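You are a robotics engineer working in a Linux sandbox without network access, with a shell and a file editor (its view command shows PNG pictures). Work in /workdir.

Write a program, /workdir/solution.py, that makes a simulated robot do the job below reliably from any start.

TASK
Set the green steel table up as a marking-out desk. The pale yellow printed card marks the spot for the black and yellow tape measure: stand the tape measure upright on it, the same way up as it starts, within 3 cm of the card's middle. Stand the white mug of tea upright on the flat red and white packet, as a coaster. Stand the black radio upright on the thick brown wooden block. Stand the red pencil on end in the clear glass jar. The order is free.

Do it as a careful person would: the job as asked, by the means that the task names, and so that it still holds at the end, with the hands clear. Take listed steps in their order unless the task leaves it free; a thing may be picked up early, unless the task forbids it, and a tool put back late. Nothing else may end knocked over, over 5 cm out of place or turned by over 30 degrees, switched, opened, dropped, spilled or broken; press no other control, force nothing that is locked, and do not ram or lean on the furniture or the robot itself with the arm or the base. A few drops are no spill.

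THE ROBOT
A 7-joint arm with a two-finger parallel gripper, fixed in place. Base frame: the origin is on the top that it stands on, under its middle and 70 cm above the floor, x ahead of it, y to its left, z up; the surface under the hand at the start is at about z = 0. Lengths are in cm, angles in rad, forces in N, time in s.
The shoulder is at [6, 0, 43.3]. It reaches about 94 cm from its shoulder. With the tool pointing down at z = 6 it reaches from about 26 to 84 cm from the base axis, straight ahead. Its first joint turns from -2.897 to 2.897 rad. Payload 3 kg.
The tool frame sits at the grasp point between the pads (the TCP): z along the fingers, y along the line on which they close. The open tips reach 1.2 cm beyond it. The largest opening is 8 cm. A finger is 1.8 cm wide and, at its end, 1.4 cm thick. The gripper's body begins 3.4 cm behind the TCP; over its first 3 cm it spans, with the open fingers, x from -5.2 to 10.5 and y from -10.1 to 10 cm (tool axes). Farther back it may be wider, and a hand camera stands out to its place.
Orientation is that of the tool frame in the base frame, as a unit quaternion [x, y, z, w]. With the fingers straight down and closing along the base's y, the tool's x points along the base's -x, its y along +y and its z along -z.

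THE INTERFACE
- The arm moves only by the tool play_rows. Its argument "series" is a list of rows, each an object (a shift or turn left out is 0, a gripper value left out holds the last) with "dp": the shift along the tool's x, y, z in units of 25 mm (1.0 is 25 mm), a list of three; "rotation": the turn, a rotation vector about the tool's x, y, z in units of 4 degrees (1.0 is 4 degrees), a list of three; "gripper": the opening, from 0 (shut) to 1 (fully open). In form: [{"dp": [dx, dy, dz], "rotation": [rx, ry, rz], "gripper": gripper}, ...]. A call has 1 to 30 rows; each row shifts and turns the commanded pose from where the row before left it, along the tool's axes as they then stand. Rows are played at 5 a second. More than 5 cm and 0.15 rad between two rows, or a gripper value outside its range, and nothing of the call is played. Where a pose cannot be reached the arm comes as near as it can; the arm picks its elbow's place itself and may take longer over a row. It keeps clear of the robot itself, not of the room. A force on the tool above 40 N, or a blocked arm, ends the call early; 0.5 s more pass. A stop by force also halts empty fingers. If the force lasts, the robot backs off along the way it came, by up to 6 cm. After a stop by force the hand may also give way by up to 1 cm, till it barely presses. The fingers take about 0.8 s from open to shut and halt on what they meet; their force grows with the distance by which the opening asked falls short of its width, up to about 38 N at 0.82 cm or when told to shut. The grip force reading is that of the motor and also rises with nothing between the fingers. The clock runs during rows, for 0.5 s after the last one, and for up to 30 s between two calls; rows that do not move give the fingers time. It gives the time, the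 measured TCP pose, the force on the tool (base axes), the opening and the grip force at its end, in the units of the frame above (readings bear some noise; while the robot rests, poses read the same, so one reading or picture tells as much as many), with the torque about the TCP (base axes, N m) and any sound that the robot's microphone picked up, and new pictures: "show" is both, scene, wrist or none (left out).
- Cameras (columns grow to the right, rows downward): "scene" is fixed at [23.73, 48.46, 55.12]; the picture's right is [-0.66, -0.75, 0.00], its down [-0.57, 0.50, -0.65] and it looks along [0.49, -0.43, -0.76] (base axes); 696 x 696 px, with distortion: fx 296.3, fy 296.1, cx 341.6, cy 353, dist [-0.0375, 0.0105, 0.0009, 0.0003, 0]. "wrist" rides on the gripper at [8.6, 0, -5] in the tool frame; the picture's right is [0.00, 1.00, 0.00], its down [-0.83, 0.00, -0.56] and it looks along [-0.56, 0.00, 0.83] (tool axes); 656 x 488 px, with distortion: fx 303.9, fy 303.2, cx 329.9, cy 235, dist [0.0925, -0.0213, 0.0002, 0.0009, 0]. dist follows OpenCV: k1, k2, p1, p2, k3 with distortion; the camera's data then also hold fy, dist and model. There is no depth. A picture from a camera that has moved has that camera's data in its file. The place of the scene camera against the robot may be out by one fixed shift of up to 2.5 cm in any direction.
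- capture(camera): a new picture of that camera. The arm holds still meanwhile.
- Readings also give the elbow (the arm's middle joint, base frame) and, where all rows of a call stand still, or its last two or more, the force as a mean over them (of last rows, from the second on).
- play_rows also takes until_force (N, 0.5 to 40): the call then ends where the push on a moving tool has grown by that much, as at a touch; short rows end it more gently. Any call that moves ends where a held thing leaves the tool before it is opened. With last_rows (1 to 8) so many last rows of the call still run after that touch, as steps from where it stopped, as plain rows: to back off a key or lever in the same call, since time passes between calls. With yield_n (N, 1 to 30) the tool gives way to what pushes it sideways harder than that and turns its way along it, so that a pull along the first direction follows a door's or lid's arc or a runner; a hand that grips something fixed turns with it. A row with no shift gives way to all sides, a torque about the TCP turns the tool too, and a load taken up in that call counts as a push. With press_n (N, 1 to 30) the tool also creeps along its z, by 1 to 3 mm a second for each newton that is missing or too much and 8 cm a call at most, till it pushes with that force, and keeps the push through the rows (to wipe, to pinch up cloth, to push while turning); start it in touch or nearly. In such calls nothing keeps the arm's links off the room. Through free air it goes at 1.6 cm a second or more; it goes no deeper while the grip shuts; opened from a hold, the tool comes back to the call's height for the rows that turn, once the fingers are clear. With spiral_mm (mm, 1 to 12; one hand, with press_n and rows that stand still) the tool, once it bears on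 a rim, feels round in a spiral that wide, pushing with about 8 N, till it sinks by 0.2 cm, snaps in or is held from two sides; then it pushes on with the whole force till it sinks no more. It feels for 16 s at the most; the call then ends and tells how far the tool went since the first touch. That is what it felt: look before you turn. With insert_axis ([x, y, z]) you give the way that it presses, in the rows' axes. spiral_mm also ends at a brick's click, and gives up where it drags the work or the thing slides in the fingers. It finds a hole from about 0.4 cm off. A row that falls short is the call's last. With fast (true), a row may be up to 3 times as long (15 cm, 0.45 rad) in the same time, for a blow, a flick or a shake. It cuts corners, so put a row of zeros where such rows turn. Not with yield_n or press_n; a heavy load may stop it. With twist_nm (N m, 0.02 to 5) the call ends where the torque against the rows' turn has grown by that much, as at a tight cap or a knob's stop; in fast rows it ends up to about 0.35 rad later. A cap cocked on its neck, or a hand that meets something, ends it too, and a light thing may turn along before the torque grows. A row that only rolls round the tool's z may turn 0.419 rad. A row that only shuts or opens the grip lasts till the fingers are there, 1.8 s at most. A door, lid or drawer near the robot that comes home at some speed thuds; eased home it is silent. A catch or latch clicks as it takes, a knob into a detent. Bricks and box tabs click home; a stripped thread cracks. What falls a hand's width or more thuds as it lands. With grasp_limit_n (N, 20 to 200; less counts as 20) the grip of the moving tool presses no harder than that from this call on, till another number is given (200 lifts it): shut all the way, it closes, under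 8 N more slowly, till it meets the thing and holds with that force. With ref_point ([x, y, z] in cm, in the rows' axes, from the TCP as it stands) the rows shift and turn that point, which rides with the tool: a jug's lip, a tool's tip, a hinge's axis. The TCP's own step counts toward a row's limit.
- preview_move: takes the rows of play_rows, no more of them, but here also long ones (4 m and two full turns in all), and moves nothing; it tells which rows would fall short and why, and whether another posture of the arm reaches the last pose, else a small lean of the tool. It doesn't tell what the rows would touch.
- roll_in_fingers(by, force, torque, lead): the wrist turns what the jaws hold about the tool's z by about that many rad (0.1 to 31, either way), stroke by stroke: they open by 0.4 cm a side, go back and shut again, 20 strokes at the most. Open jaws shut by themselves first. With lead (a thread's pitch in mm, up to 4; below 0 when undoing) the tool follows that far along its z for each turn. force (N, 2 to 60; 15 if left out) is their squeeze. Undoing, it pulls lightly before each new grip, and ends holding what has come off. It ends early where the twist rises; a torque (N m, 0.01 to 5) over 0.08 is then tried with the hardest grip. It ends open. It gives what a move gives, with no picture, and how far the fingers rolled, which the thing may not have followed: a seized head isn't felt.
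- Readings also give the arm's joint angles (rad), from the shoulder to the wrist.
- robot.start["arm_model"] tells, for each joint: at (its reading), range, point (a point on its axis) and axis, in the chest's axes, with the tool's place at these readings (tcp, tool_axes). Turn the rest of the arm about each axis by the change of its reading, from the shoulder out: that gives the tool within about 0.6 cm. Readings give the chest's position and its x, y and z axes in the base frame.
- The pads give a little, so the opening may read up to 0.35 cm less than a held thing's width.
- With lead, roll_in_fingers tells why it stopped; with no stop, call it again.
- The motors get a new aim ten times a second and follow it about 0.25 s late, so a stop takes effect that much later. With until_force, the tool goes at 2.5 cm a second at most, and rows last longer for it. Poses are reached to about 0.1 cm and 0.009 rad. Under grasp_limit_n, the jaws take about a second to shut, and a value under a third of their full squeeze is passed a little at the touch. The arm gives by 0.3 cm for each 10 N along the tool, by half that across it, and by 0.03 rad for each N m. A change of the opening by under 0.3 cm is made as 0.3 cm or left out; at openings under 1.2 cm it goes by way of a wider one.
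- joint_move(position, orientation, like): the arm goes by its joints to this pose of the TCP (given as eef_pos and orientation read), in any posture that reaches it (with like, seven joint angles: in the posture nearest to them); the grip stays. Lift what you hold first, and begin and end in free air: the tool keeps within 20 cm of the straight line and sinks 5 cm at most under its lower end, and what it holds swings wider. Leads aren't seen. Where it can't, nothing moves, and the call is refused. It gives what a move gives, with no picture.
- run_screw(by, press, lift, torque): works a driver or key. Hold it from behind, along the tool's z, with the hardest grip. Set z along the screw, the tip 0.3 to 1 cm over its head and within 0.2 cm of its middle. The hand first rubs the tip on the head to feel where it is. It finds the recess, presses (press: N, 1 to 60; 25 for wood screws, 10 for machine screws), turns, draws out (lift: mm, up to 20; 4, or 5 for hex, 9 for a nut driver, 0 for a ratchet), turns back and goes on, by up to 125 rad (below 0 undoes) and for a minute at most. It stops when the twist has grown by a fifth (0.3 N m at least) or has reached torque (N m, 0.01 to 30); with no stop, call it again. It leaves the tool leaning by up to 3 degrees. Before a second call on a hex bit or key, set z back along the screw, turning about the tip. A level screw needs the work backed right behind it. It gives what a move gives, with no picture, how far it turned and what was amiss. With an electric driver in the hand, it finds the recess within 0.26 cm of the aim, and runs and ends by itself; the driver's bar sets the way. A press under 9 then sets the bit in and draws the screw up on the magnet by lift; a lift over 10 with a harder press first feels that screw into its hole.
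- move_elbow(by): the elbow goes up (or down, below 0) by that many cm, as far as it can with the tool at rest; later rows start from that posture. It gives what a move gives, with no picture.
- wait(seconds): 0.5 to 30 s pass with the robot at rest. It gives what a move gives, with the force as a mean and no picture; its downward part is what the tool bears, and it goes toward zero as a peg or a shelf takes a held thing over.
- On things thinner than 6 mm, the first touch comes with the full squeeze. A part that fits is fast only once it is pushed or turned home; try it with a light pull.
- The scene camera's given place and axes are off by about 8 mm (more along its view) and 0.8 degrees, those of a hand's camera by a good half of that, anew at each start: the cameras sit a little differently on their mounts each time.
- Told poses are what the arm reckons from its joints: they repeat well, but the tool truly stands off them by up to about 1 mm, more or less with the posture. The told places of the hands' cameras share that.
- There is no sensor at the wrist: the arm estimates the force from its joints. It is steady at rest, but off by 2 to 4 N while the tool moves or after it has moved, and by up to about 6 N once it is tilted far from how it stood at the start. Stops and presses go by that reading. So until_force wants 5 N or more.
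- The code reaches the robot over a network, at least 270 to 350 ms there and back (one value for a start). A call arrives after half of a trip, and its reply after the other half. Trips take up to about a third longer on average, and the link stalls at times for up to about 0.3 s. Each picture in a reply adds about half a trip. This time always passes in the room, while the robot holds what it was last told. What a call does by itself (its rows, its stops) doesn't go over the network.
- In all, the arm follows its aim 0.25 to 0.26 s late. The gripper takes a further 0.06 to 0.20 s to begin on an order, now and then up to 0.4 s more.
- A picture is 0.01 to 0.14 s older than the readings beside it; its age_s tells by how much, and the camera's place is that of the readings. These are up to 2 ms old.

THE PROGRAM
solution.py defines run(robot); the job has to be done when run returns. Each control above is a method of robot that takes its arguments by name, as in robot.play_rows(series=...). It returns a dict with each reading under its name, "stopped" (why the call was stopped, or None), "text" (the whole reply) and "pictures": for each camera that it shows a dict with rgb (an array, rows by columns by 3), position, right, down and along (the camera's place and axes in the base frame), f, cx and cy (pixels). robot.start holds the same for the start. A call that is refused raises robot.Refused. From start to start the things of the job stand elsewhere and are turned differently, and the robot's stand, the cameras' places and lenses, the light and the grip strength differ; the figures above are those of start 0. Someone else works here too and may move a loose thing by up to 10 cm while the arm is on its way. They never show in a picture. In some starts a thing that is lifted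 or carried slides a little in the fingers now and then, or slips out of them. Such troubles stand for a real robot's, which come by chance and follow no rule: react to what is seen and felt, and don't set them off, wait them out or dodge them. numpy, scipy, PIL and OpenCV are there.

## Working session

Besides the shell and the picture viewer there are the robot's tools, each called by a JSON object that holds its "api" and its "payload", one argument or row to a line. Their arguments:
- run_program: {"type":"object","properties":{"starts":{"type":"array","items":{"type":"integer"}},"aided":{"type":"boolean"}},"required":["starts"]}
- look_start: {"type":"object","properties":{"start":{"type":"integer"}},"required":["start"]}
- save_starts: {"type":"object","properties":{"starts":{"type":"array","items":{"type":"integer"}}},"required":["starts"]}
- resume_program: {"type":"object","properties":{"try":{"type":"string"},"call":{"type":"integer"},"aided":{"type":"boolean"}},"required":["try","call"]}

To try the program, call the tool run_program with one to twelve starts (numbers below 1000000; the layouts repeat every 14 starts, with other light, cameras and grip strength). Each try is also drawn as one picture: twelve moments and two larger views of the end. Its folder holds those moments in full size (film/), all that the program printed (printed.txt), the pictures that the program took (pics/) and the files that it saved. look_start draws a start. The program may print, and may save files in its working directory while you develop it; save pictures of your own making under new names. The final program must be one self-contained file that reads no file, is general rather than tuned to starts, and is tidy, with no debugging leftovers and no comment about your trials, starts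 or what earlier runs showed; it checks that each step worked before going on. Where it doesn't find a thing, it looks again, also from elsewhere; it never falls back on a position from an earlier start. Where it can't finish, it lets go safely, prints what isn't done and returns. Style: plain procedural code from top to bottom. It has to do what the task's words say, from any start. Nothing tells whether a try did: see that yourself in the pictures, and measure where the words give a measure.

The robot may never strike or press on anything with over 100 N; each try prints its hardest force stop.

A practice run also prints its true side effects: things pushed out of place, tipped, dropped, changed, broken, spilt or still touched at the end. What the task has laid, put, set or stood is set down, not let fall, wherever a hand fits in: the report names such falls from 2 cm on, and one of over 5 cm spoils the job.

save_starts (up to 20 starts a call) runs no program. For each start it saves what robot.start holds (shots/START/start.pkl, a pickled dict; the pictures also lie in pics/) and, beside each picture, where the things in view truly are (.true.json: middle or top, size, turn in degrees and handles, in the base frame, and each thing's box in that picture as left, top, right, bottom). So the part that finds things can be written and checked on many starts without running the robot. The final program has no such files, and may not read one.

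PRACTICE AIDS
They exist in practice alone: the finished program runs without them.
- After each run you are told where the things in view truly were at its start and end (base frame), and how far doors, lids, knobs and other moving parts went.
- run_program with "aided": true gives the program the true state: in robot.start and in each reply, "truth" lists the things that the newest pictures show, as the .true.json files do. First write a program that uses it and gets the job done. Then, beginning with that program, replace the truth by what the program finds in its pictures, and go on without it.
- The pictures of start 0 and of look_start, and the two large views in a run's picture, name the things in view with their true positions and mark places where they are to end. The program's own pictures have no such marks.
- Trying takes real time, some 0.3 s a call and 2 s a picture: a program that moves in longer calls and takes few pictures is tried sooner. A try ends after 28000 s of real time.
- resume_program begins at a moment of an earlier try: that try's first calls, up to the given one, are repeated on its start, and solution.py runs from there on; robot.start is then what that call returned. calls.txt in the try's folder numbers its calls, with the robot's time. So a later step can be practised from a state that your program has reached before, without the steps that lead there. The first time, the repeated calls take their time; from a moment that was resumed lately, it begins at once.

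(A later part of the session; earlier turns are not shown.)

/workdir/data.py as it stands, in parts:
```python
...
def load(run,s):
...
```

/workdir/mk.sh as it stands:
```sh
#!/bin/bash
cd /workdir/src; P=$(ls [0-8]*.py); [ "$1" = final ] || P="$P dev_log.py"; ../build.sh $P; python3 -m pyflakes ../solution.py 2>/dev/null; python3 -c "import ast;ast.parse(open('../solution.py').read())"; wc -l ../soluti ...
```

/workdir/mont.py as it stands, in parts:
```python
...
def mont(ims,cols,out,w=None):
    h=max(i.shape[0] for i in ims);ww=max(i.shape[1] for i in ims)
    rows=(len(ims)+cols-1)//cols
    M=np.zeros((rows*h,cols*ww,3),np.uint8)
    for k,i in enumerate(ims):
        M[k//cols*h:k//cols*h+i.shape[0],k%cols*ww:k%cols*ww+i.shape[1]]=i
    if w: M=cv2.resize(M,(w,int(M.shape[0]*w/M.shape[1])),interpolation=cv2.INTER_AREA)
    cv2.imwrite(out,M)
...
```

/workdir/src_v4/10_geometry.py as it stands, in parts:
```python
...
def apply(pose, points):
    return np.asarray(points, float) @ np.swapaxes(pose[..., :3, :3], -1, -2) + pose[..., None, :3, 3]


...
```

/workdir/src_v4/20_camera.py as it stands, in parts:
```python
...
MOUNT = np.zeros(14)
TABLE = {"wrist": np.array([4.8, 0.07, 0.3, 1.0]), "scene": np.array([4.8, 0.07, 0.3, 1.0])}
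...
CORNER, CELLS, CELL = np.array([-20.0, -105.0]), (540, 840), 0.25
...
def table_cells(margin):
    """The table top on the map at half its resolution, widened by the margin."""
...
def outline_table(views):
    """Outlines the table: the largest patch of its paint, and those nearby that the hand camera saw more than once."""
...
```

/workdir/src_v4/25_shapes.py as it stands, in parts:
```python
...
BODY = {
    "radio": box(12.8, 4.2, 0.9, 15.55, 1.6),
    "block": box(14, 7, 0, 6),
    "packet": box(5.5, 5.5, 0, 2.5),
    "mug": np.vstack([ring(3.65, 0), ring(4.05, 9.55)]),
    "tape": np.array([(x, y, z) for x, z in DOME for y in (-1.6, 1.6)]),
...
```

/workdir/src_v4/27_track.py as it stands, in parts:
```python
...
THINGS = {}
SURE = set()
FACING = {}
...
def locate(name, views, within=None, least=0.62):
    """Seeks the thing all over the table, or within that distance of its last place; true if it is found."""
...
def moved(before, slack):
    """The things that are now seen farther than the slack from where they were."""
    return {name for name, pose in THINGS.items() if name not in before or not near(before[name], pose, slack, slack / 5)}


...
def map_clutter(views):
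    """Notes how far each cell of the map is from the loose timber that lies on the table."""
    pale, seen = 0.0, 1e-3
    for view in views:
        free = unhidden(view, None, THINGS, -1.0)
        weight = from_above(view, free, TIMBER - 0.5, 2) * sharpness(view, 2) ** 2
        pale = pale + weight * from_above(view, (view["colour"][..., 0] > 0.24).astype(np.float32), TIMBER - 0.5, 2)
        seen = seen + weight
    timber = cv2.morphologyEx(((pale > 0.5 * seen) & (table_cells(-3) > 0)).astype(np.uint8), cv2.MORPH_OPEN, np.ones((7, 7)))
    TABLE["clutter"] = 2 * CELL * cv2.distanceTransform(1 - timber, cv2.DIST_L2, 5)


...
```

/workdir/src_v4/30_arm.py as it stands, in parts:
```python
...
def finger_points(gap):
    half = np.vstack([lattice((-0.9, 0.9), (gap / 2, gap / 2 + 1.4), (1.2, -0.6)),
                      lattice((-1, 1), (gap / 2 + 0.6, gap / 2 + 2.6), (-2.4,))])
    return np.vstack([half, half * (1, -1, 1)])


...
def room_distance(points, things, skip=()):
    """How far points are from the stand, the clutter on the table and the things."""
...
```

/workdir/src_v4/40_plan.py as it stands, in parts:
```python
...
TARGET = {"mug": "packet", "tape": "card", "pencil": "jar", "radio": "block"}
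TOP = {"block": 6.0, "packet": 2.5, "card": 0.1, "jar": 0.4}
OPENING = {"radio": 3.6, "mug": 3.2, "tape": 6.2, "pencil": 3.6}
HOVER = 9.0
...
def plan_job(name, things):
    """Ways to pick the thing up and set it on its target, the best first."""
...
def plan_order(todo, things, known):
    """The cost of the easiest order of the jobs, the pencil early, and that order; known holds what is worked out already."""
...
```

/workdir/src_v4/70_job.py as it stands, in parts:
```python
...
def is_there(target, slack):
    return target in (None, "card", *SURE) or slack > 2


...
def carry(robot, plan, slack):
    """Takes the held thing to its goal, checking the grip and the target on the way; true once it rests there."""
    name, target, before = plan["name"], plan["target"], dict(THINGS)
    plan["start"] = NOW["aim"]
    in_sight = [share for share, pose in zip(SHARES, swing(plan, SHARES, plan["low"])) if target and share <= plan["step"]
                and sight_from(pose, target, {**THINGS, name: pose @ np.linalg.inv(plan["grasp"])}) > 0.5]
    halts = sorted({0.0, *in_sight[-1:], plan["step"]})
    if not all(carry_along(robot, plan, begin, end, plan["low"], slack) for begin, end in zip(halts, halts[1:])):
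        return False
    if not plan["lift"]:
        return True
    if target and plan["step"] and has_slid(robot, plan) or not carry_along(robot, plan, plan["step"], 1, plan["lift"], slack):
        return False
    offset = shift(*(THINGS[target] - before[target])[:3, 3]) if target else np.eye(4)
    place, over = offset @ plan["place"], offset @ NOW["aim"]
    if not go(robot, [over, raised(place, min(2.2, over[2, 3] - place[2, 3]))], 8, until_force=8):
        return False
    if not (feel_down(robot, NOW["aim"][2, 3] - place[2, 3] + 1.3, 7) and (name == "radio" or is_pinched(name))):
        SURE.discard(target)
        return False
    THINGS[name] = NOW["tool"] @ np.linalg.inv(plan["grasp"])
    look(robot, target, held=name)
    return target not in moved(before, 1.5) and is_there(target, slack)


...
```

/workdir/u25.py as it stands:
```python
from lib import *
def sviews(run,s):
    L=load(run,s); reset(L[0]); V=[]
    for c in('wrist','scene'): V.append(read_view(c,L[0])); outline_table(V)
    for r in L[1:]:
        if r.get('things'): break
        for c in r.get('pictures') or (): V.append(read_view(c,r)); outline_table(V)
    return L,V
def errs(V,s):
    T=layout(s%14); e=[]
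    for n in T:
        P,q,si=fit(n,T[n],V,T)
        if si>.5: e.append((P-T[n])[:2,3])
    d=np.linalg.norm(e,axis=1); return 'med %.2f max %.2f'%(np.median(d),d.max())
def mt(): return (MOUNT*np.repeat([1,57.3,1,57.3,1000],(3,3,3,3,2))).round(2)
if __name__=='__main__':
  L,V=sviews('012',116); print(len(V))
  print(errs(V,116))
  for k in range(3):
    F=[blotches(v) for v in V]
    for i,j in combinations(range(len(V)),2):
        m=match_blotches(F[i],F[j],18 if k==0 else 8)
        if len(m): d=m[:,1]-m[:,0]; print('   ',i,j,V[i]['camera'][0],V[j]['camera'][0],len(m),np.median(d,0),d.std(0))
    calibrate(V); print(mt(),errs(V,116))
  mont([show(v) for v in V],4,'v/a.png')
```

View /workdir/v/a.png

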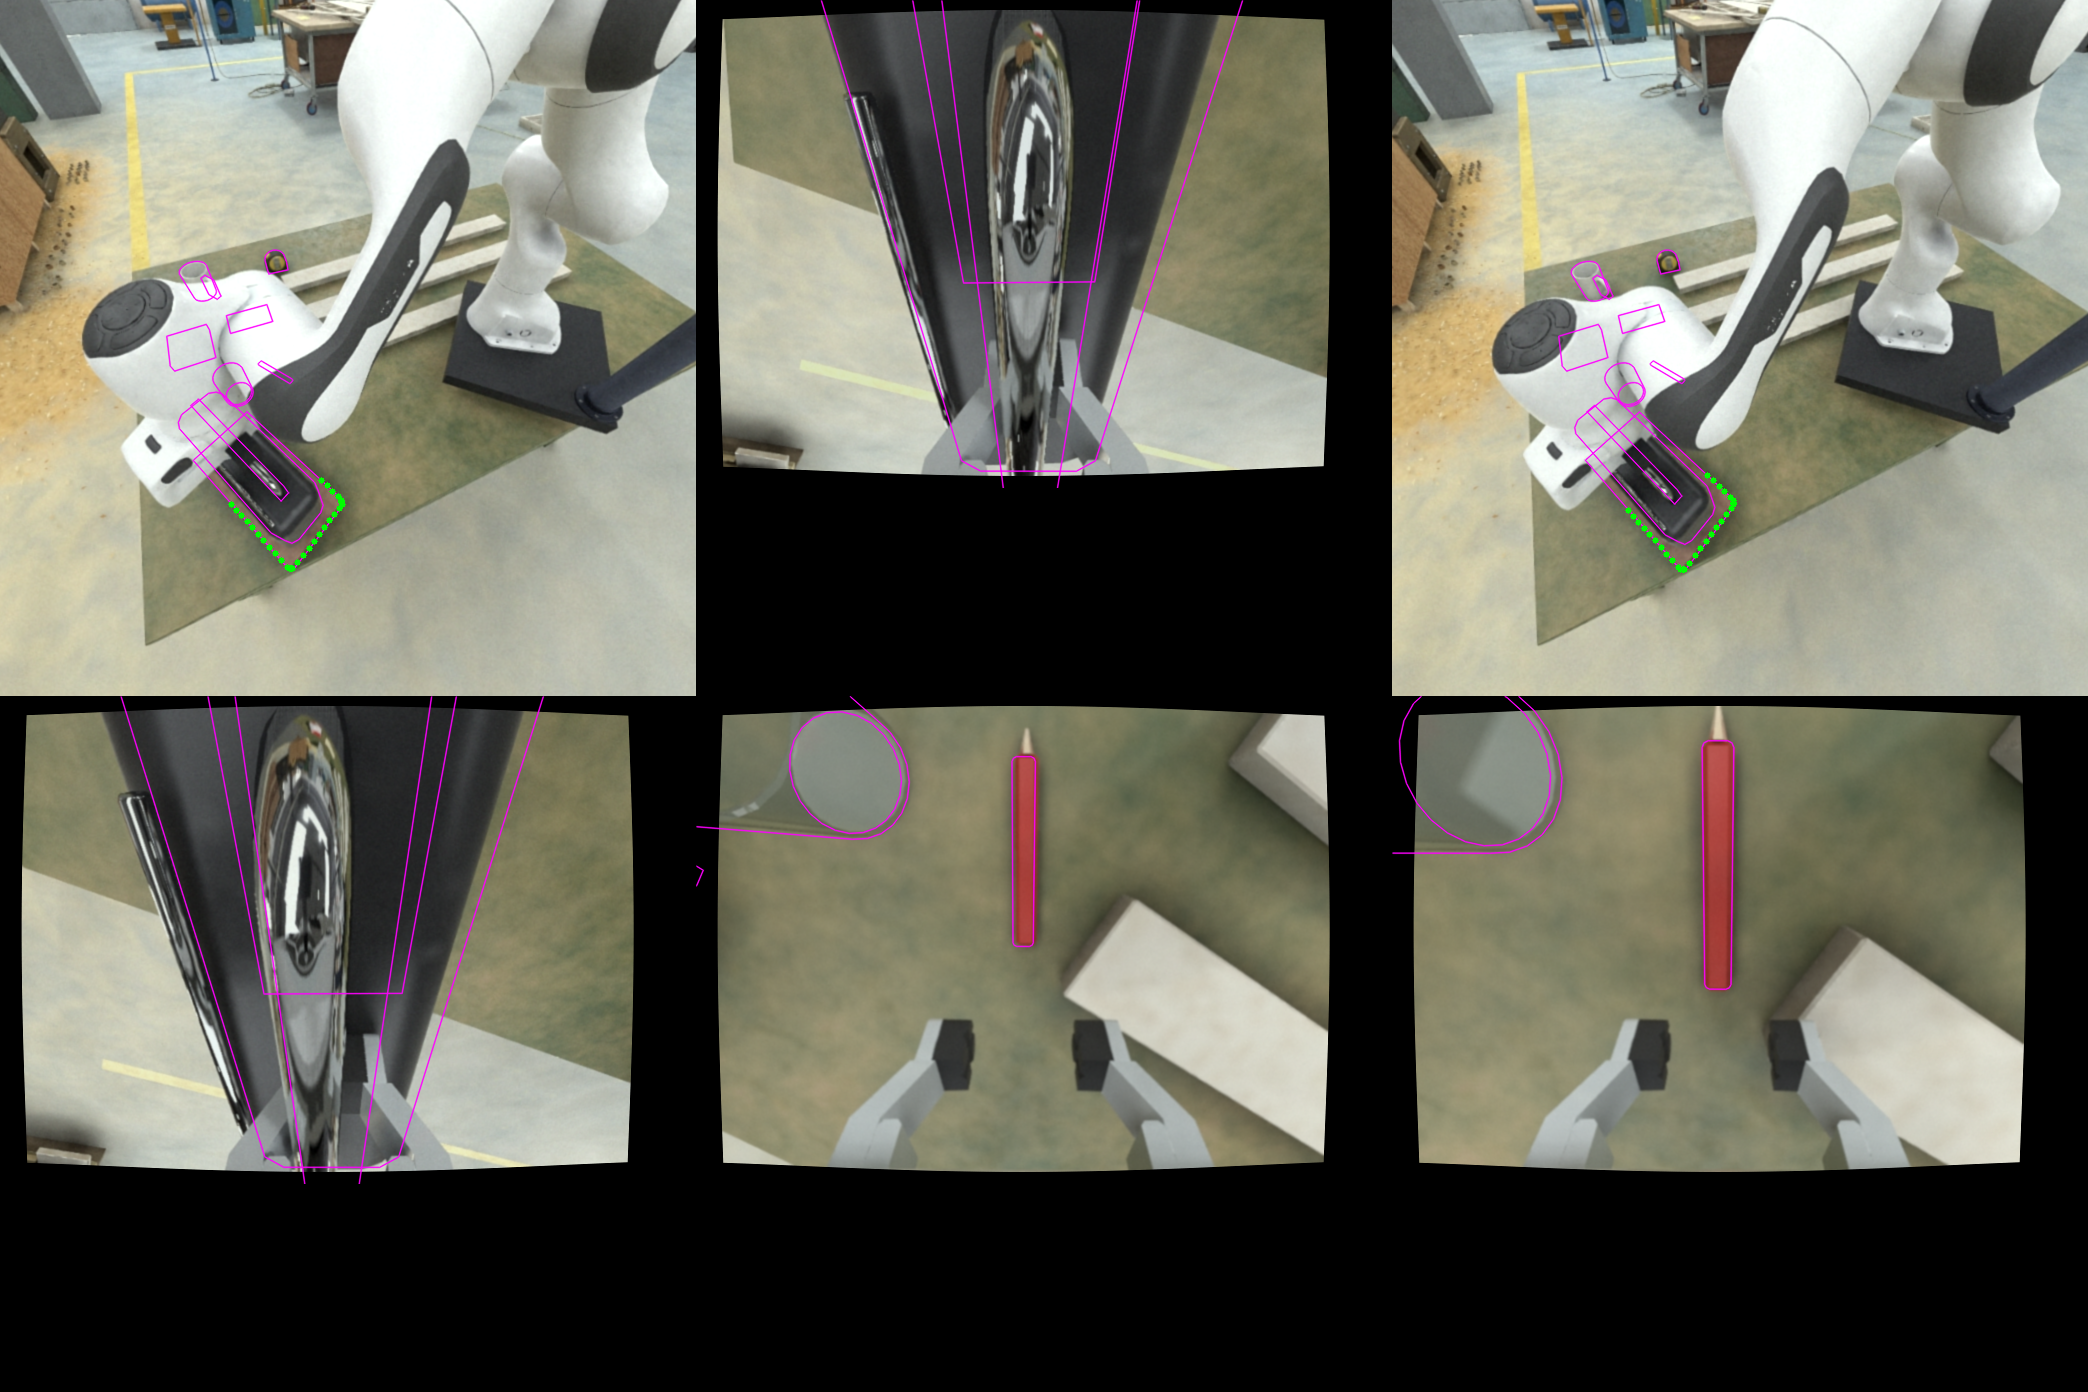

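```bash
cd /workdir && python - <<'E'
p='src/27_track.py'; s=open(p).read()
old=s[s.index("    timber = cv2.morphologyEx(((pale"):s.index('    TABLE["clutter"] =')]
new='''    pale = ((pale > 0.5 * seen) & (table_cells(-3) > 0)).astype(np.uint8)
    timber = pale & cv2.dilate(cv2.morphologyEx(pale, cv2.MORPH_OPEN, np.ones((7, 7))), np.ones((7, 7)))
'''
s=s.replace(old,new); open(p,'w').write(s)
p='src/70_job.py'; s=open(p).read()
s=s.replace('''    return target not in moved(before, 1.5) and is_there(target, slack)
''','''    return target not in moved(before, 1.5) and (target != "jar" or is_there(target, slack))
''')
open(p,'w').write(s)
E
cat > u50.py <<'E'
from u25 import *
import re
ims=[]
for run,s in (('019',147),('014',133),('012',119),('011',105),('019',149),('019',150),('019',154),('019',158),('019',145),('019',146),('019',148),('014',129)):
    L,V=sviews(run,s); M,T0,TH=pickle.load(open(f'runs/{run}_start{s}/state.pkl','rb'))
    MOUNT[:]=np.r_[M['wrist'],M['scene'],0,0] if isinstance(M,dict) else M
    outline_table(V); THINGS.clear(); SURE.clear(); FACING.clear()
    for n in BODY: locate(n,V)
    map_clutter(V)
    im=np.dstack([T0['clutter']==0,TABLE['clutter']==0,TABLE['clutter']==0]).astype(np.uint8)*255
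    im=cv2.resize(im,None,fx=3,fy=3,interpolation=cv2.INTER_NEAREST)
    for n,P in THINGS.items(): cv2.polylines(im,[cv2.convexHull(((apply(P,BODY[n])[:,:2]-CORNER)[:,::-1]*6+1).astype(np.int32))],True,(0,255,0))
    c=((THINGS['pencil'][:2,3]-CORNER)*6).astype(int); ims.append(im[c[0]-150:c[0]+150,c[1]-150:c[1]+150])
    for o in (3.6,3.0):
        OPENING['pencil']=o; p=plan_job('pencil',THINGS); print(s,o,[(round(q['cost'],1),q['grasp'][:3,3].round(1).tolist()) for q in p[:1]],end='   ')
    print()
mont(ims,6,'v/a.png')
E
OMP_NUM_THREADS=1 python u50.py
```

```text
147 3.6 []   147 3.0 []   
133 3.6 []   133 3.0 []   
119 3.6 []   119 3.0 []   
105 3.6 []   105 3.0 []   
149 3.6 [(np.float64(3.4), [4.7, 0.0, 1.6])]   149 3.0 [(np.float64(3.4), [4.7, 0.0, 1.6])]   
150 3.6 []   150 3.0 []   
154 3.6 [(np.float64(3.5), [4.7, 0.0, 1.6])]   154 3.0 [(np.float64(3.5), [4.7, 0.0, 1.6])]   
158 3.6 [(np.float64(3.7), [4.6, 0.0, 1.5])]   158 3.0 [(np.float64(3.7), [4.6, 0.0, 1.5])]   
145 3.6 [(np.float64(3.5), [4.7, 0.0, 1.6])]   145 3.0 [(np.float64(3.4), [4.7, 0.0, 1.6])]   
146 3.6 [(np.float64(6.2), [-4.7, 0.0, 1.6])]   146 3.0 [(np.float64(6.2), [-4.7, 0.0, 1.6])]   
148 3.6 [(np.float64(3.8), [4.7, 0.0, 1.6])]   148 3.0 [(np.float64(3.8), [4.7, 0.0, 1.6])]   
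129 3.6 [(np.float64(3.6), [4.7, 0.0, 1.6])]   129 3.0 [(np.float64(3.6), [4.7, 0.0, 1.6])]   
```

View /workdir/v/a.png

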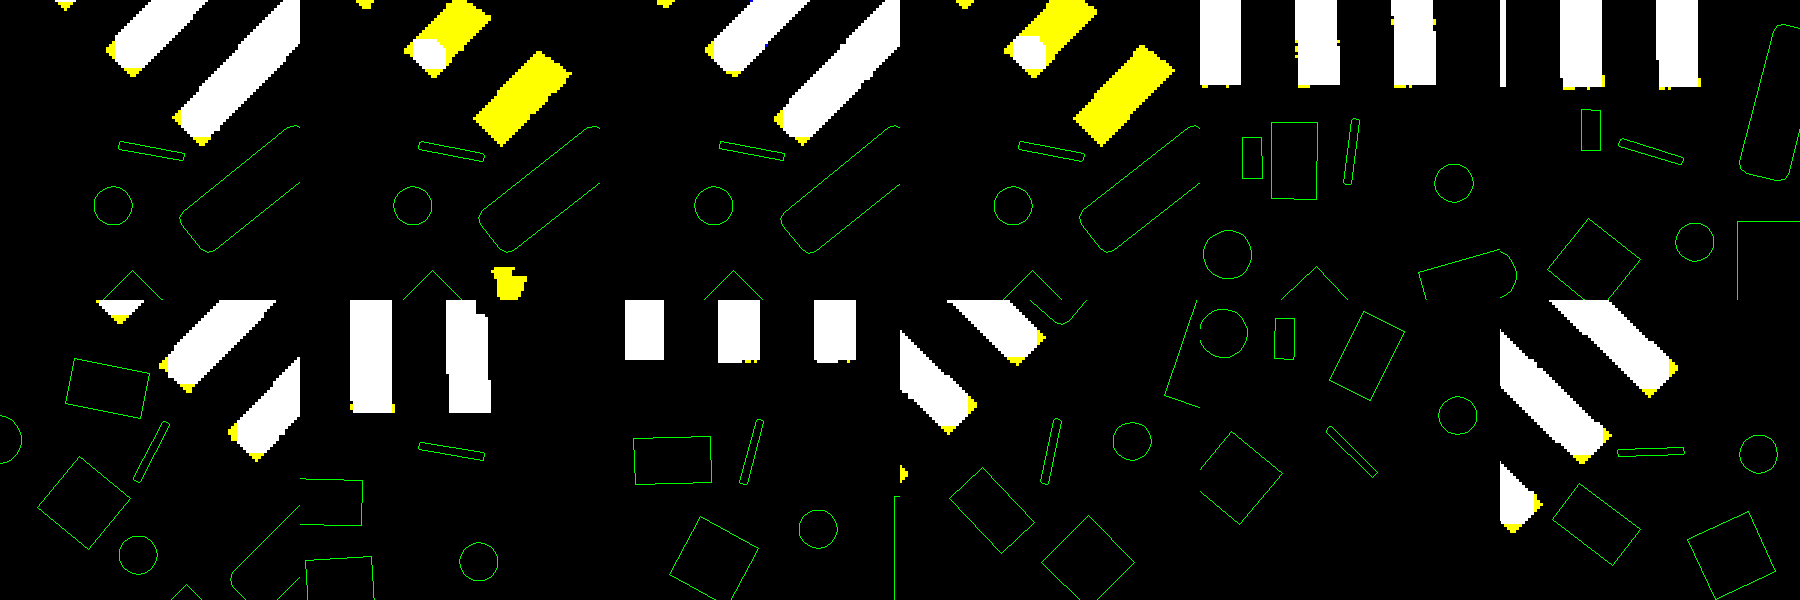

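```bash
cd /workdir && cat > u51.py <<'E'
from u25 import *
for run,s in (('019',147),('014',133),('012',119),('011',105),('007',7)):
    L,V=sviews(run,s); M,T0,TH=pickle.load(open(f'runs/{run}_start{s}/state.pkl','rb'))
    MOUNT[:]=np.r_[M['wrist'],M['scene'],0,0] if isinstance(M,dict) else M
    outline_table(V); THINGS.clear(); SURE.clear(); FACING.clear()
    for n in BODY: locate(n,V)
    map_clutter(V)
    print(s,plan_order(tuple(TARGET),THINGS,{})); THINGS['radio']=plan_job('radio',THINGS)[0]['goal']
    for o in (3.6,3.0,2.7):
        OPENING['pencil']=o; p=plan_job('pencil',THINGS); print(s,o,[(round(q['cost'],1),q['grasp'][:3,3].round(1).tolist(),room_distance(apply(q['start'],finger_points(o)),THINGS,('pencil',)).min().round(2)) for q in p[:1]],end='   ')
    OPENING['pencil']=3.6
    print()
E
OMP_NUM_THREADS=1 python u51.py; grep -h -A12 'PLAN pencil' runs/012_start119/dev.txt runs/011_start105/dev.txt | grep -E 'PLAN|stopped|PICK' | cut -c1-150
```

```text
147 (np.float64(13.642214477380776), ['radio', 'pencil', 'mug', 'tape'])
147 3.6 [(np.float64(6.4), [-4.7, 0.0, 1.6], np.float64(0.7))]   147 3.0 [(np.float64(6.4), [-4.7, 0.0, 1.6], np.float64(0.82))]   147 2.7 [(np.float64(6.4), [-4.7, 0.0, 1.6], np.float64(0.82))]   
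133 (np.float64(13.657391003380567), ['radio', 'pencil', 'mug', 'tape'])
133 3.6 [(np.float64(6.4), [-4.7, 0.0, 1.6], np.float64(0.7))]   133 3.0 [(np.float64(6.4), [-4.7, 0.0, 1.6], np.float64(0.82))]   133 2.7 [(np.float64(6.4), [-4.7, 0.0, 1.6], np.float64(0.82))]   
119 (np.float64(14.08253278139327), ['radio', 'pencil', 'mug', 'tape'])
119 3.6 [(np.float64(6.8), [-4.7, 0.0, 1.6], np.float64(0.5))]   119 3.0 [(np.float64(6.4), [-4.7, 0.0, 1.6], np.float64(0.82))]   119 2.7 [(np.float64(6.4), [-4.7, 0.0, 1.6], np.float64(0.82))]   
105 (np.float64(13.457567422538691), ['radio', 'pencil', 'mug', 'tape'])
105 3.6 [(np.float64(6.4), [-4.7, 0.0, 1.6], np.float64(0.7))]   105 3.0 [(np.float64(6.4), [-4.7, 0.0, 1.6], np.float64(0.82))]   105 2.7 [(np.float64(6.4), [-4.7, 0.0, 1.6], np.float64(0.82))]   
7 (np.float64(13.33778115860857), ['radio', 'pencil', 'mug', 'tape'])
7 3.6 [(np.float64(6.4), [-4.7, 0.0, 1.6], np.float64(0.7))]   7 3.0 [(np.float64(6.4), [-4.7, 0.0, 1.6], np.float64(0.7))]   7 2.7 [(np.float64(6.4), [-4.7, 0.0, 1.6], np.float64(0.82))]   
PLAN pencil->jar c6.8 g[-4.7  0.   1.6] ax[ 0.34 -0.   -0.94] lift11 place(63.1 8.1 10.6 y-75)
PICK pencil True
PLAN pencil->jar c5.6 g[-4.7  0.   1.6] ax[ 0.26 -0.   -0.97] lift11 place(63.0 8.2 10.6 y-75)
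PICK pencil True
```

```bash
cd /workdir && sed -i 's/"tape": 6.2, "pencil": 3.6}/"tape": 6.2, "pencil": 2.9}/' src/40_plan.py && ./mk.sh
```

```text
1540 ../solution.py
```

{"api": "run_program", "payload": {
  "starts": [161,151,152,153,155,156,157,159,163,164]
}}

```text
start 161: the program ran to its end; ended at 463 s after 175 calls; force stops 0; side effects: none; picture: runs/020_start161/film.png
truly, at the start (base frame, cm): tape measure middle [15.0, -26.5, 3.3], turned -45.0 degrees; job card middle [61.1, -15.1, 0.0], turned 168.0 degrees; mug middle [33.6, -37.8, 4.8], turned 117.0 degrees; disc packet middle [45.1, -24.2, 1.3], turned 77.0 degrees; radio middle [60.0, 32.4, 9.6], turned 129.0 degrees; timber offcut middle [88.2, 7.7, 3.0], turned -45.0 degrees; carpenter pencil middle [53.6, 15.7, 0.4], turned -101.0 degrees; brush jar top [62.6, 9.4, 0.4], turned -108.0 degrees
truly, at the end (base frame, cm): tape measure middle [61.2, -15.1, 3.4], turned 4.0 degrees; job card middle [61.1, -15.1, 0.0], turned 168.0 degrees; mug middle [43.4, -23.0, 7.2], turned 138.0 degrees; disc packet middle [45.1, -24.2, 1.2], turned 77.0 degrees; radio middle [88.7, 6.3, 15.6], turned 133.0 degrees; timber offcut middle [88.2, 7.7, 3.0], turned -45.0 degrees; carpenter pencil middle [63.3, 7.9, 5.7], turned 107.0 degrees; brush jar top [62.6, 9.4, 0.4], turned -108.0 degrees; brush jar middle [62.6, 9.4, 4.5], turned -108.0 degrees; radio tuning knob middle [85.8, 17.1, 11.6], turned to 0.0 degrees (shut 0.0, open 270.0); radio volume knob middle [89.0, 13.6, 11.6], turned to 0.0 degrees (shut 0.0, open 270.0)
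truly, parts that move: radio volume knob turns from 0 (shut) to 270 (open) degrees: 0 at the start, 0 to 0 on the way, 0 at the end; radio tuning knob turns from 0 (shut) to 270 (open) degrees: 0 at the start, 0 to 0 on the way, 0 at the end

start 151: the program ran to its end; ended at 317 s after 105 calls; force stops 0; side effects: none; picture: runs/020_start151/film.png
truly, at the start (base frame, cm): tape measure middle [42.3, -42.5, 3.3], turned 0.0 degrees; job card middle [45.0, -37.0, 0.0], turned 0.0 degrees; mug middle [65.7, -54.1, 4.8], turned 86.0 degrees; disc packet middle [62.6, -26.3, 1.3], turned 117.0 degrees; radio middle [35.4, 4.0, 9.6], turned 157.0 degrees; timber offcut middle [63.7, 12.7, 3.0], turned 81.0 degrees; carpenter pencil middle [50.6, -19.0, 0.4], turned -59.0 degrees; brush jar top [39.0, -23.0, 0.4], turned -125.0 degrees; brush jar middle [39.0, -23.0, 4.5], turned -125.0 degrees
truly, at the end (base frame, cm): tape measure middle [45.0, -36.9, 3.4], turned 0.0 degrees; job card middle [45.0, -37.0, 0.0], turned 0.0 degrees; mug middle [61.9, -24.6, 7.2], turned 104.0 degrees; disc packet middle [62.6, -26.3, 1.2], turned 117.0 degrees; radio middle [64.2, 12.6, 15.6], turned -100.0 degrees; timber offcut middle [63.7, 12.7, 3.0], turned 81.0 degrees; carpenter pencil middle [39.2, -23.0, 5.9], turned -163.0 degrees; brush jar top [39.0, -23.0, 0.4], turned -125.0 degrees; brush jar middle [39.0, -23.0, 4.5], turned -125.0 degrees; radio tuning knob middle [57.5, 3.8, 11.6], turned to 0.0 degrees (shut 0.0, open 270.0)
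truly, parts that move: radio volume knob turns from 0 (shut) to 270 (open) degrees: 0 at the start, 0 to 0 on the way, 0 at the end; radio tuning knob turns from 0 (shut) to 270 (open) degrees: 0 at the start, 0 to 0 on the way, 0 at the end

start 152: the program ran to its end; ended at 441 s after 152 calls; force stops 0; side effects: none; picture: runs/020_start152/film.png
truly, at the start (base frame, cm): tape measure middle [21.9, -62.7, 3.3], turned 0.0 degrees; job card middle [25.3, -38.1, 0.0], turned 64.0 degrees; mug middle [44.3, -63.2, 4.8], turned -38.0 degrees; disc packet middle [44.6, -45.4, 1.3], turned 41.0 degrees; radio middle [29.0, 9.3, 9.6], turned -178.0 degrees; timber offcut middle [67.0, 12.7, 3.0], turned -38.0 degrees; carpenter pencil middle [46.2, -15.7, 0.4], turned 177.0 degrees; brush jar top [67.1, -27.8, 0.4], turned 115.0 degrees
truly, at the end (base frame, cm): tape measure middle [25.4, -38.1, 3.4], turned 4.0 degrees; job card middle [25.3, -38.1, 0.0], turned 64.0 degrees; mug middle [45.9, -45.6, 7.2], turned -17.0 degrees; disc packet middle [44.6, -45.4, 1.2], turned 41.0 degrees; radio middle [67.1, 12.7, 15.6], turned 142.0 degrees; timber offcut middle [67.0, 12.7, 3.0], turned -38.0 degrees; carpenter pencil middle [67.2, -27.6, 5.9], turned 73.0 degrees; brush jar top [67.1, -27.8, 0.4], turned 114.0 degrees; brush jar middle [67.1, -27.8, 4.5], turned 114.0 degrees
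truly, parts that move: radio volume knob turns from 0 (shut) to 270 (open) degrees: 0 at the start, 0 to 0 on the way, 0 at the end; radio tuning knob turns from 0 (shut) to 270 (open) degrees: 0 at the start, 0 to 0 on the way, 0 at the end

start 153: the program ran to its end; ended at 321 s after 110 calls; force stops 0; side effects: none; picture: runs/020_start153/film.png
truly, at the start (base frame, cm): tape measure middle [41.8, -64.8, 3.3], turned 0.0 degrees; job card middle [43.3, -54.8, 0.0], turned -62.0 degrees; mug middle [62.9, -62.5, 4.8], turned 155.0 degrees; disc packet middle [64.0, -43.1, 1.3], turned 23.0 degrees; radio middle [35.3, -6.3, 9.6], turned -4.0 degrees; timber offcut middle [71.7, 4.8, 3.0], turned 170.0 degrees; carpenter pencil middle [69.4, -29.8, 0.4], turned 34.0 degrees; brush jar top [47.4, -20.6, 0.4], turned 114.0 degrees; radio volume knob middle [40.1, -11.8, 5.6], turned to 0.0 degrees (shut 0.0, open 270.0); brush jar middle [47.4, -20.6, 4.5], turned 114.0 degrees; radio tuning knob middle [44.8, -12.1, 5.6], turned to 0.0 degrees (shut 0.0, open 270.0)
truly, at the end (base frame, cm): tape measure middle [43.4, -54.7, 3.4], turned -1.0 degrees; job card middle [43.3, -54.8, 0.0], turned -62.0 degrees; mug middle [62.0, -43.3, 7.2], turned 173.0 degrees; disc packet middle [64.0, -43.1, 1.2], turned 23.0 degrees; radio middle [71.1, 5.9, 15.6], turned -19.0 degrees; timber offcut middle [71.7, 4.8, 3.0], turned 170.0 degrees; carpenter pencil middle [47.3, -20.7, 5.9], turned -128.0 degrees; brush jar top [47.4, -20.6, 0.4], turned 114.0 degrees; brush jar middle [47.4, -20.6, 4.5], turned 114.0 degrees
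truly, parts that move: radio volume knob turns from 0 (shut) to 270 (open) degrees: 0 at the start, 0 to 0 on the way, 0 at the end; radio tuning knob turns from 0 (shut) to 270 (open) degrees: 0 at the start, 0 to 0 on the way, 0 at the end

start 155: the program ran to its end; ended at 549 s after 168 calls; force stops 0; side effects: none; picture: runs/020_start155/film.png
truly, at the start (base frame, cm): tape measure middle [32.1, -64.9, 3.3], turned 0.0 degrees; job card middle [51.3, -39.7, 0.0], turned 2.0 degrees; mug middle [62.7, -58.4, 4.8], turned 34.0 degrees; disc packet middle [44.7, -27.4, 1.3], turned 177.0 degrees; radio middle [36.6, 10.7, 9.6], turned -65.0 degrees; timber offcut middle [62.8, -3.1, 3.0], turned 81.0 degrees; carpenter pencil middle [25.8, -28.3, 0.4], turned -14.0 degrees; brush jar top [35.0, -13.2, 0.4], turned 62.0 degrees; radio tuning knob middle [36.0, -0.4, 5.6], turned to 0.0 degrees (shut 0.0, open 270.0); radio volume knob middle [34.1, 3.8, 5.6], turned to 0.0 degrees (shut 0.0, open 270.0); brush jar middle [35.0, -13.2, 4.5], turned 62.0 degrees
truly, at the end (base frame, cm): tape measure middle [51.4, -39.6, 3.4], turned 17.0 degrees; job card middle [51.3, -39.7, 0.0], turned 2.0 degrees; mug middle [45.5, -25.9, 7.2], turned 58.0 degrees; disc packet middle [44.7, -27.4, 1.2], turned 177.0 degrees; radio middle [63.5, -3.3, 15.6], turned -99.0 degrees; timber offcut middle [62.8, -3.1, 3.0], turned 81.0 degrees; carpenter pencil middle [13.2, -17.6, 8.0], turned 89.0 degrees; brush jar top [35.0, -13.2, 0.4], turned 62.0 degrees
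truly, parts that move: radio tuning knob turns from 0 (shut) to 270 (open) degrees: 0 at the start, 0 to 0 on the way, 0 at the end; radio volume knob turns from 0 (shut) to 270 (open) degrees: 0 at the start, 0 to 0 on the way, 0 at the end

start 156: the program ran to its end; ended at 335 s after 115 calls; force stops 0; side effects: none; picture: runs/020_start156/film.png
truly, at the start (base frame, cm): tape measure middle [90.4, -3.7, 3.3], turned 45.0 degrees; job card middle [74.0, 11.5, 0.0], turned -9.0 degrees; mug middle [86.6, 2.8, 4.8], turned -139.0 degrees; disc packet middle [79.8, 30.5, 1.3], turned 150.0 degrees; radio middle [25.2, 28.0, 9.6], turned 123.0 degrees; timber offcut middle [48.1, 60.2, 3.0], turned 96.0 degrees; carpenter pencil middle [62.7, 34.3, 0.4], turned 88.0 degrees; brush jar top [64.7, 45.9, 0.4], turned -133.0 degrees; radio tuning knob middle [24.2, 39.1, 5.6], turned to 0.0 degrees (shut 0.0, open 270.0)
truly, at the end (base frame, cm): tape measure middle [74.1, 11.6, 3.4], turned 96.0 degrees; job card middle [74.0, 11.5, 0.0], turned -9.0 degrees; mug middle [80.2, 28.6, 7.2], turned -75.0 degrees; disc packet middle [79.8, 30.5, 1.2], turned 150.0 degrees; radio middle [48.0, 60.4, 15.6], turned 96.0 degrees; timber offcut middle [48.1, 60.2, 3.0], turned 96.0 degrees; carpenter pencil middle [64.5, 46.1, 5.9], turned -49.0 degrees; brush jar top [64.8, 45.9, 0.4], turned -133.0 degrees; brush jar middle [64.8, 45.9, 4.5], turned -133.0 degrees
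truly, parts that move: radio tuning knob turns from 0 (shut) to 270 (open) degrees: 0 at the start, 0 to 0 on the way, 0 at the end; radio volume knob turns from 0 (shut) to 270 (open) degrees: 0 at the start, 0 to 0 on the way, 0 at the end

start 157: the program ran to its end; ended at 382 s after 137 calls; force stops 0; side effects: none; picture: runs/020_start157/film.png
truly, at the start (base frame, cm): tape measure middle [84.1, -10.9, 3.3], turned 45.0 degrees; job card middle [67.3, 8.3, 0.0], turned 53.0 degrees; mug middle [86.2, 9.4, 4.8], turned -49.0 degrees; disc packet middle [72.3, 30.9, 1.3], turned -155.0 degrees; radio middle [22.7, 23.7, 9.6], turned -98.0 degrees; timber offcut middle [39.5, 57.8, 3.0], turned -14.0 degrees; carpenter pencil middle [55.2, 17.5, 0.4], turned 92.0 degrees; brush jar top [55.6, 35.3, 0.4], turned -29.0 degrees
truly, at the end (base frame, cm): tape measure middle [84.1, -10.9, 3.3], turned 45.0 degrees; job card middle [67.3, 8.3, 0.0], turned 53.0 degrees; mug middle [73.5, 30.0, 7.2], turned -35.0 degrees; disc packet middle [72.3, 30.9, 1.2], turned -155.0 degrees; radio middle [40.0, 58.2, 15.6], turned -13.0 degrees; timber offcut middle [39.5, 57.8, 3.0], turned -14.0 degrees; carpenter pencil middle [55.5, 35.3, 5.9], turned -169.0 degrees; brush jar top [55.6, 35.3, 0.4], turned -29.0 degrees; radio tuning knob middle [48.4, 50.9, 11.6], turned to 0.0 degrees (shut 0.0, open 270.0); radio volume knob middle [43.9, 52.0, 11.6], turned to 0.0 degrees (shut 0.0, open 270.0); brush jar middle [55.6, 35.3, 4.5], turned -29.0 degrees
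truly, parts that move: radio tuning knob turns from 0 (shut) to 270 (open) degrees: 0 at the start, 0 to 0 on the way, 0 at the end; radio volume knob turns from 0 (shut) to 270 (open) degrees: 0 at the start, 0 to 0 on the way, 0 at the end
Not done: the tape is not seen standing in its place at the card.

start 159: the program ran to its end; ended at 437 s after 172 calls; force stops 0; side effects: none; picture: runs/020_start159/film.png
truly, at the start (base frame, cm): tape measure middle [47.2, 16.6, 3.3], turned 0.0 degrees; job card middle [27.0, 30.7, 0.0], turned 92.0 degrees; mug middle [31.8, 10.3, 4.8], turned 14.0 degrees; disc packet middle [43.8, 37.6, 1.3], turned -118.0 degrees; radio middle [15.0, 75.9, 9.6], turned 0.0 degrees; timber offcut middle [47.0, 74.7, 3.0], turned 0.0 degrees; carpenter pencil middle [25.6, 43.9, 0.4], turned 165.0 degrees; brush jar top [38.5, 54.9, 0.4], turned 178.0 degrees; brush jar middle [38.5, 54.9, 4.5], turned 178.0 degrees
truly, at the end (base frame, cm): tape measure middle [27.0, 30.7, 3.4], turned 31.0 degrees; job card middle [27.0, 30.7, 0.0], turned 92.0 degrees; mug middle [45.2, 38.7, 7.2], turned 31.0 degrees; disc packet middle [43.8, 37.6, 1.2], turned -118.0 degrees; radio middle [47.5, 74.3, 15.6], turned 1.0 degrees; timber offcut middle [47.0, 74.7, 3.0], turned 0.0 degrees; carpenter pencil middle [39.7, 55.3, 5.9], turned 13.0 degrees; brush jar top [38.4, 55.0, 0.4], turned 178.0 degrees; radio volume knob middle [52.8, 69.2, 11.6], turned to 0.0 degrees (shut 0.0, open 270.0); radio tuning knob middle [57.5, 69.3, 11.6], turned to 0.0 degrees (shut 0.0, open 270.0); brush jar middle [38.4, 55.0, 4.5], turned 178.0 degrees
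truly, parts that move: radio volume knob turns from 0 (shut) to 270 (open) degrees: 0 at the start, 0 to 0 on the way, 0 at the end; radio tuning knob turns from 0 (shut) to 270 (open) degrees: 0 at the start, 0 to 0 on the way, 0 at the end

start 163: the program ran to its end; ended at 314 s after 109 calls; force stops 0; side effects: none; picture: runs/020_start163/film.png
truly, at the start (base frame, cm): tape measure middle [47.5, -58.7, 3.3], turned 0.0 degrees; job card middle [48.0, -51.8, 0.0], turned 0.0 degrees; mug middle [62.2, -63.9, 4.8], turned -144.0 degrees; disc packet middle [73.2, -48.3, 1.3], turned -47.0 degrees; radio middle [40.6, 1.4, 9.6], turned -79.0 degrees; timber offcut middle [69.5, -15.7, 3.0], turned -74.0 degrees; carpenter pencil middle [46.5, -42.2, 0.4], turned 173.0 degrees; brush jar top [51.6, -25.2, 0.4], turned 55.0 degrees; brush jar middle [51.6, -25.2, 4.5], turned 55.0 degrees; radio tuning knob middle [37.5, -9.3, 5.6], turned to 0.0 degrees (shut 0.0, open 270.0); radio volume knob middle [36.6, -4.7, 5.6], turned to 0.0 degrees (shut 0.0, open 270.0)
truly, at the end (base frame, cm): tape measure middle [48.1, -51.8, 3.4], turned 0.0 degrees; job card middle [48.0, -51.8, 0.0], turned 0.0 degrees; mug middle [71.9, -49.3, 7.2], turned -137.0 degrees; disc packet middle [73.2, -48.3, 1.2], turned -47.0 degrees; radio middle [70.1, -15.6, 15.6], turned -75.0 degrees; timber offcut middle [69.5, -15.7, 3.0], turned -74.0 degrees; carpenter pencil middle [52.8, -24.5, 5.7], turned 30.0 degrees; brush jar top [51.6, -25.2, 0.4], turned 55.0 degrees; radio volume knob middle [66.5, -22.0, 11.6], turned to 0.0 degrees (shut 0.0, open 270.0); radio tuning knob middle [67.7, -26.5, 11.6], turned to 0.0 degrees (shut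 0.0, open 270.0); brush jar middle [51.6, -25.2, 4.5], turned 55.0 degrees
truly, parts that move: radio tuning knob turns from 0 (shut) to 270 (open) degrees: 0 at the start, 0 to 0 on the way, 0 at the end; radio volume knob turns from 0 (shut) to 270 (open) degrees: 0 at the start, 0 to 0 on the way, 0 at the end

start 164: the program ran to its end; ended at 317 s after 113 calls; force stops 0; side effects: none; picture: runs/020_start164/film.png
truly, at the start (base frame, cm): tape measure middle [48.1, -31.5, 3.3], turned 0.0 degrees; job card middle [52.7, -60.4, 0.0], turned -66.0 degrees; mug middle [70.7, -49.1, 4.8], turned -144.0 degrees; disc packet middle [70.4, -31.1, 1.3], turned -129.0 degrees; radio middle [43.5, 0.2, 9.6], turned -15.0 degrees; timber offcut middle [77.5, 0.0, 3.0], turned 0.0 degrees; carpenter pencil middle [51.7, -21.5, 0.4], turned 73.0 degrees; brush jar top [66.7, -14.3, 0.4], turned -28.0 degrees; radio volume knob middle [47.2, -6.1, 5.6], turned to 0.0 degrees (shut 0.0, open 270.0)
truly, at the end (base frame, cm): tape measure middle [52.8, -60.4, 3.4], turned -6.0 degrees; job card middle [52.7, -60.4, 0.0], turned -66.0 degrees; mug middle [69.2, -32.4, 7.2], turned -128.0 degrees; disc packet middle [70.4, -31.1, 1.2], turned -129.0 degrees; radio middle [77.5, 0.5, 15.6], turned -2.0 degrees; timber offcut middle [77.5, 0.0, 3.0], turned 0.0 degrees; carpenter pencil middle [66.8, -15.7, 5.7], turned -95.0 degrees; brush jar top [66.7, -14.3, 0.4], turned -28.0 degrees; radio volume knob middle [82.6, -4.7, 11.6], turned to 0.0 degrees (shut 0.0, open 270.0); brush jar middle [66.7, -14.3, 4.5], turned -28.0 degrees; radio tuning knob middle [87.3, -4.9, 11.6], turned to 0.0 degrees (shut 0.0, open 270.0)
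truly, parts that move: radio volume knob turns from 0 (shut) to 270 (open) degrees: 0 at the start, 0 to 0 on the way, 0 at the end; radio tuning knob turns from 0 (shut) to 270 (open) degrees: 0 at the start, 0 to 0 on the way, 0 at the end
```

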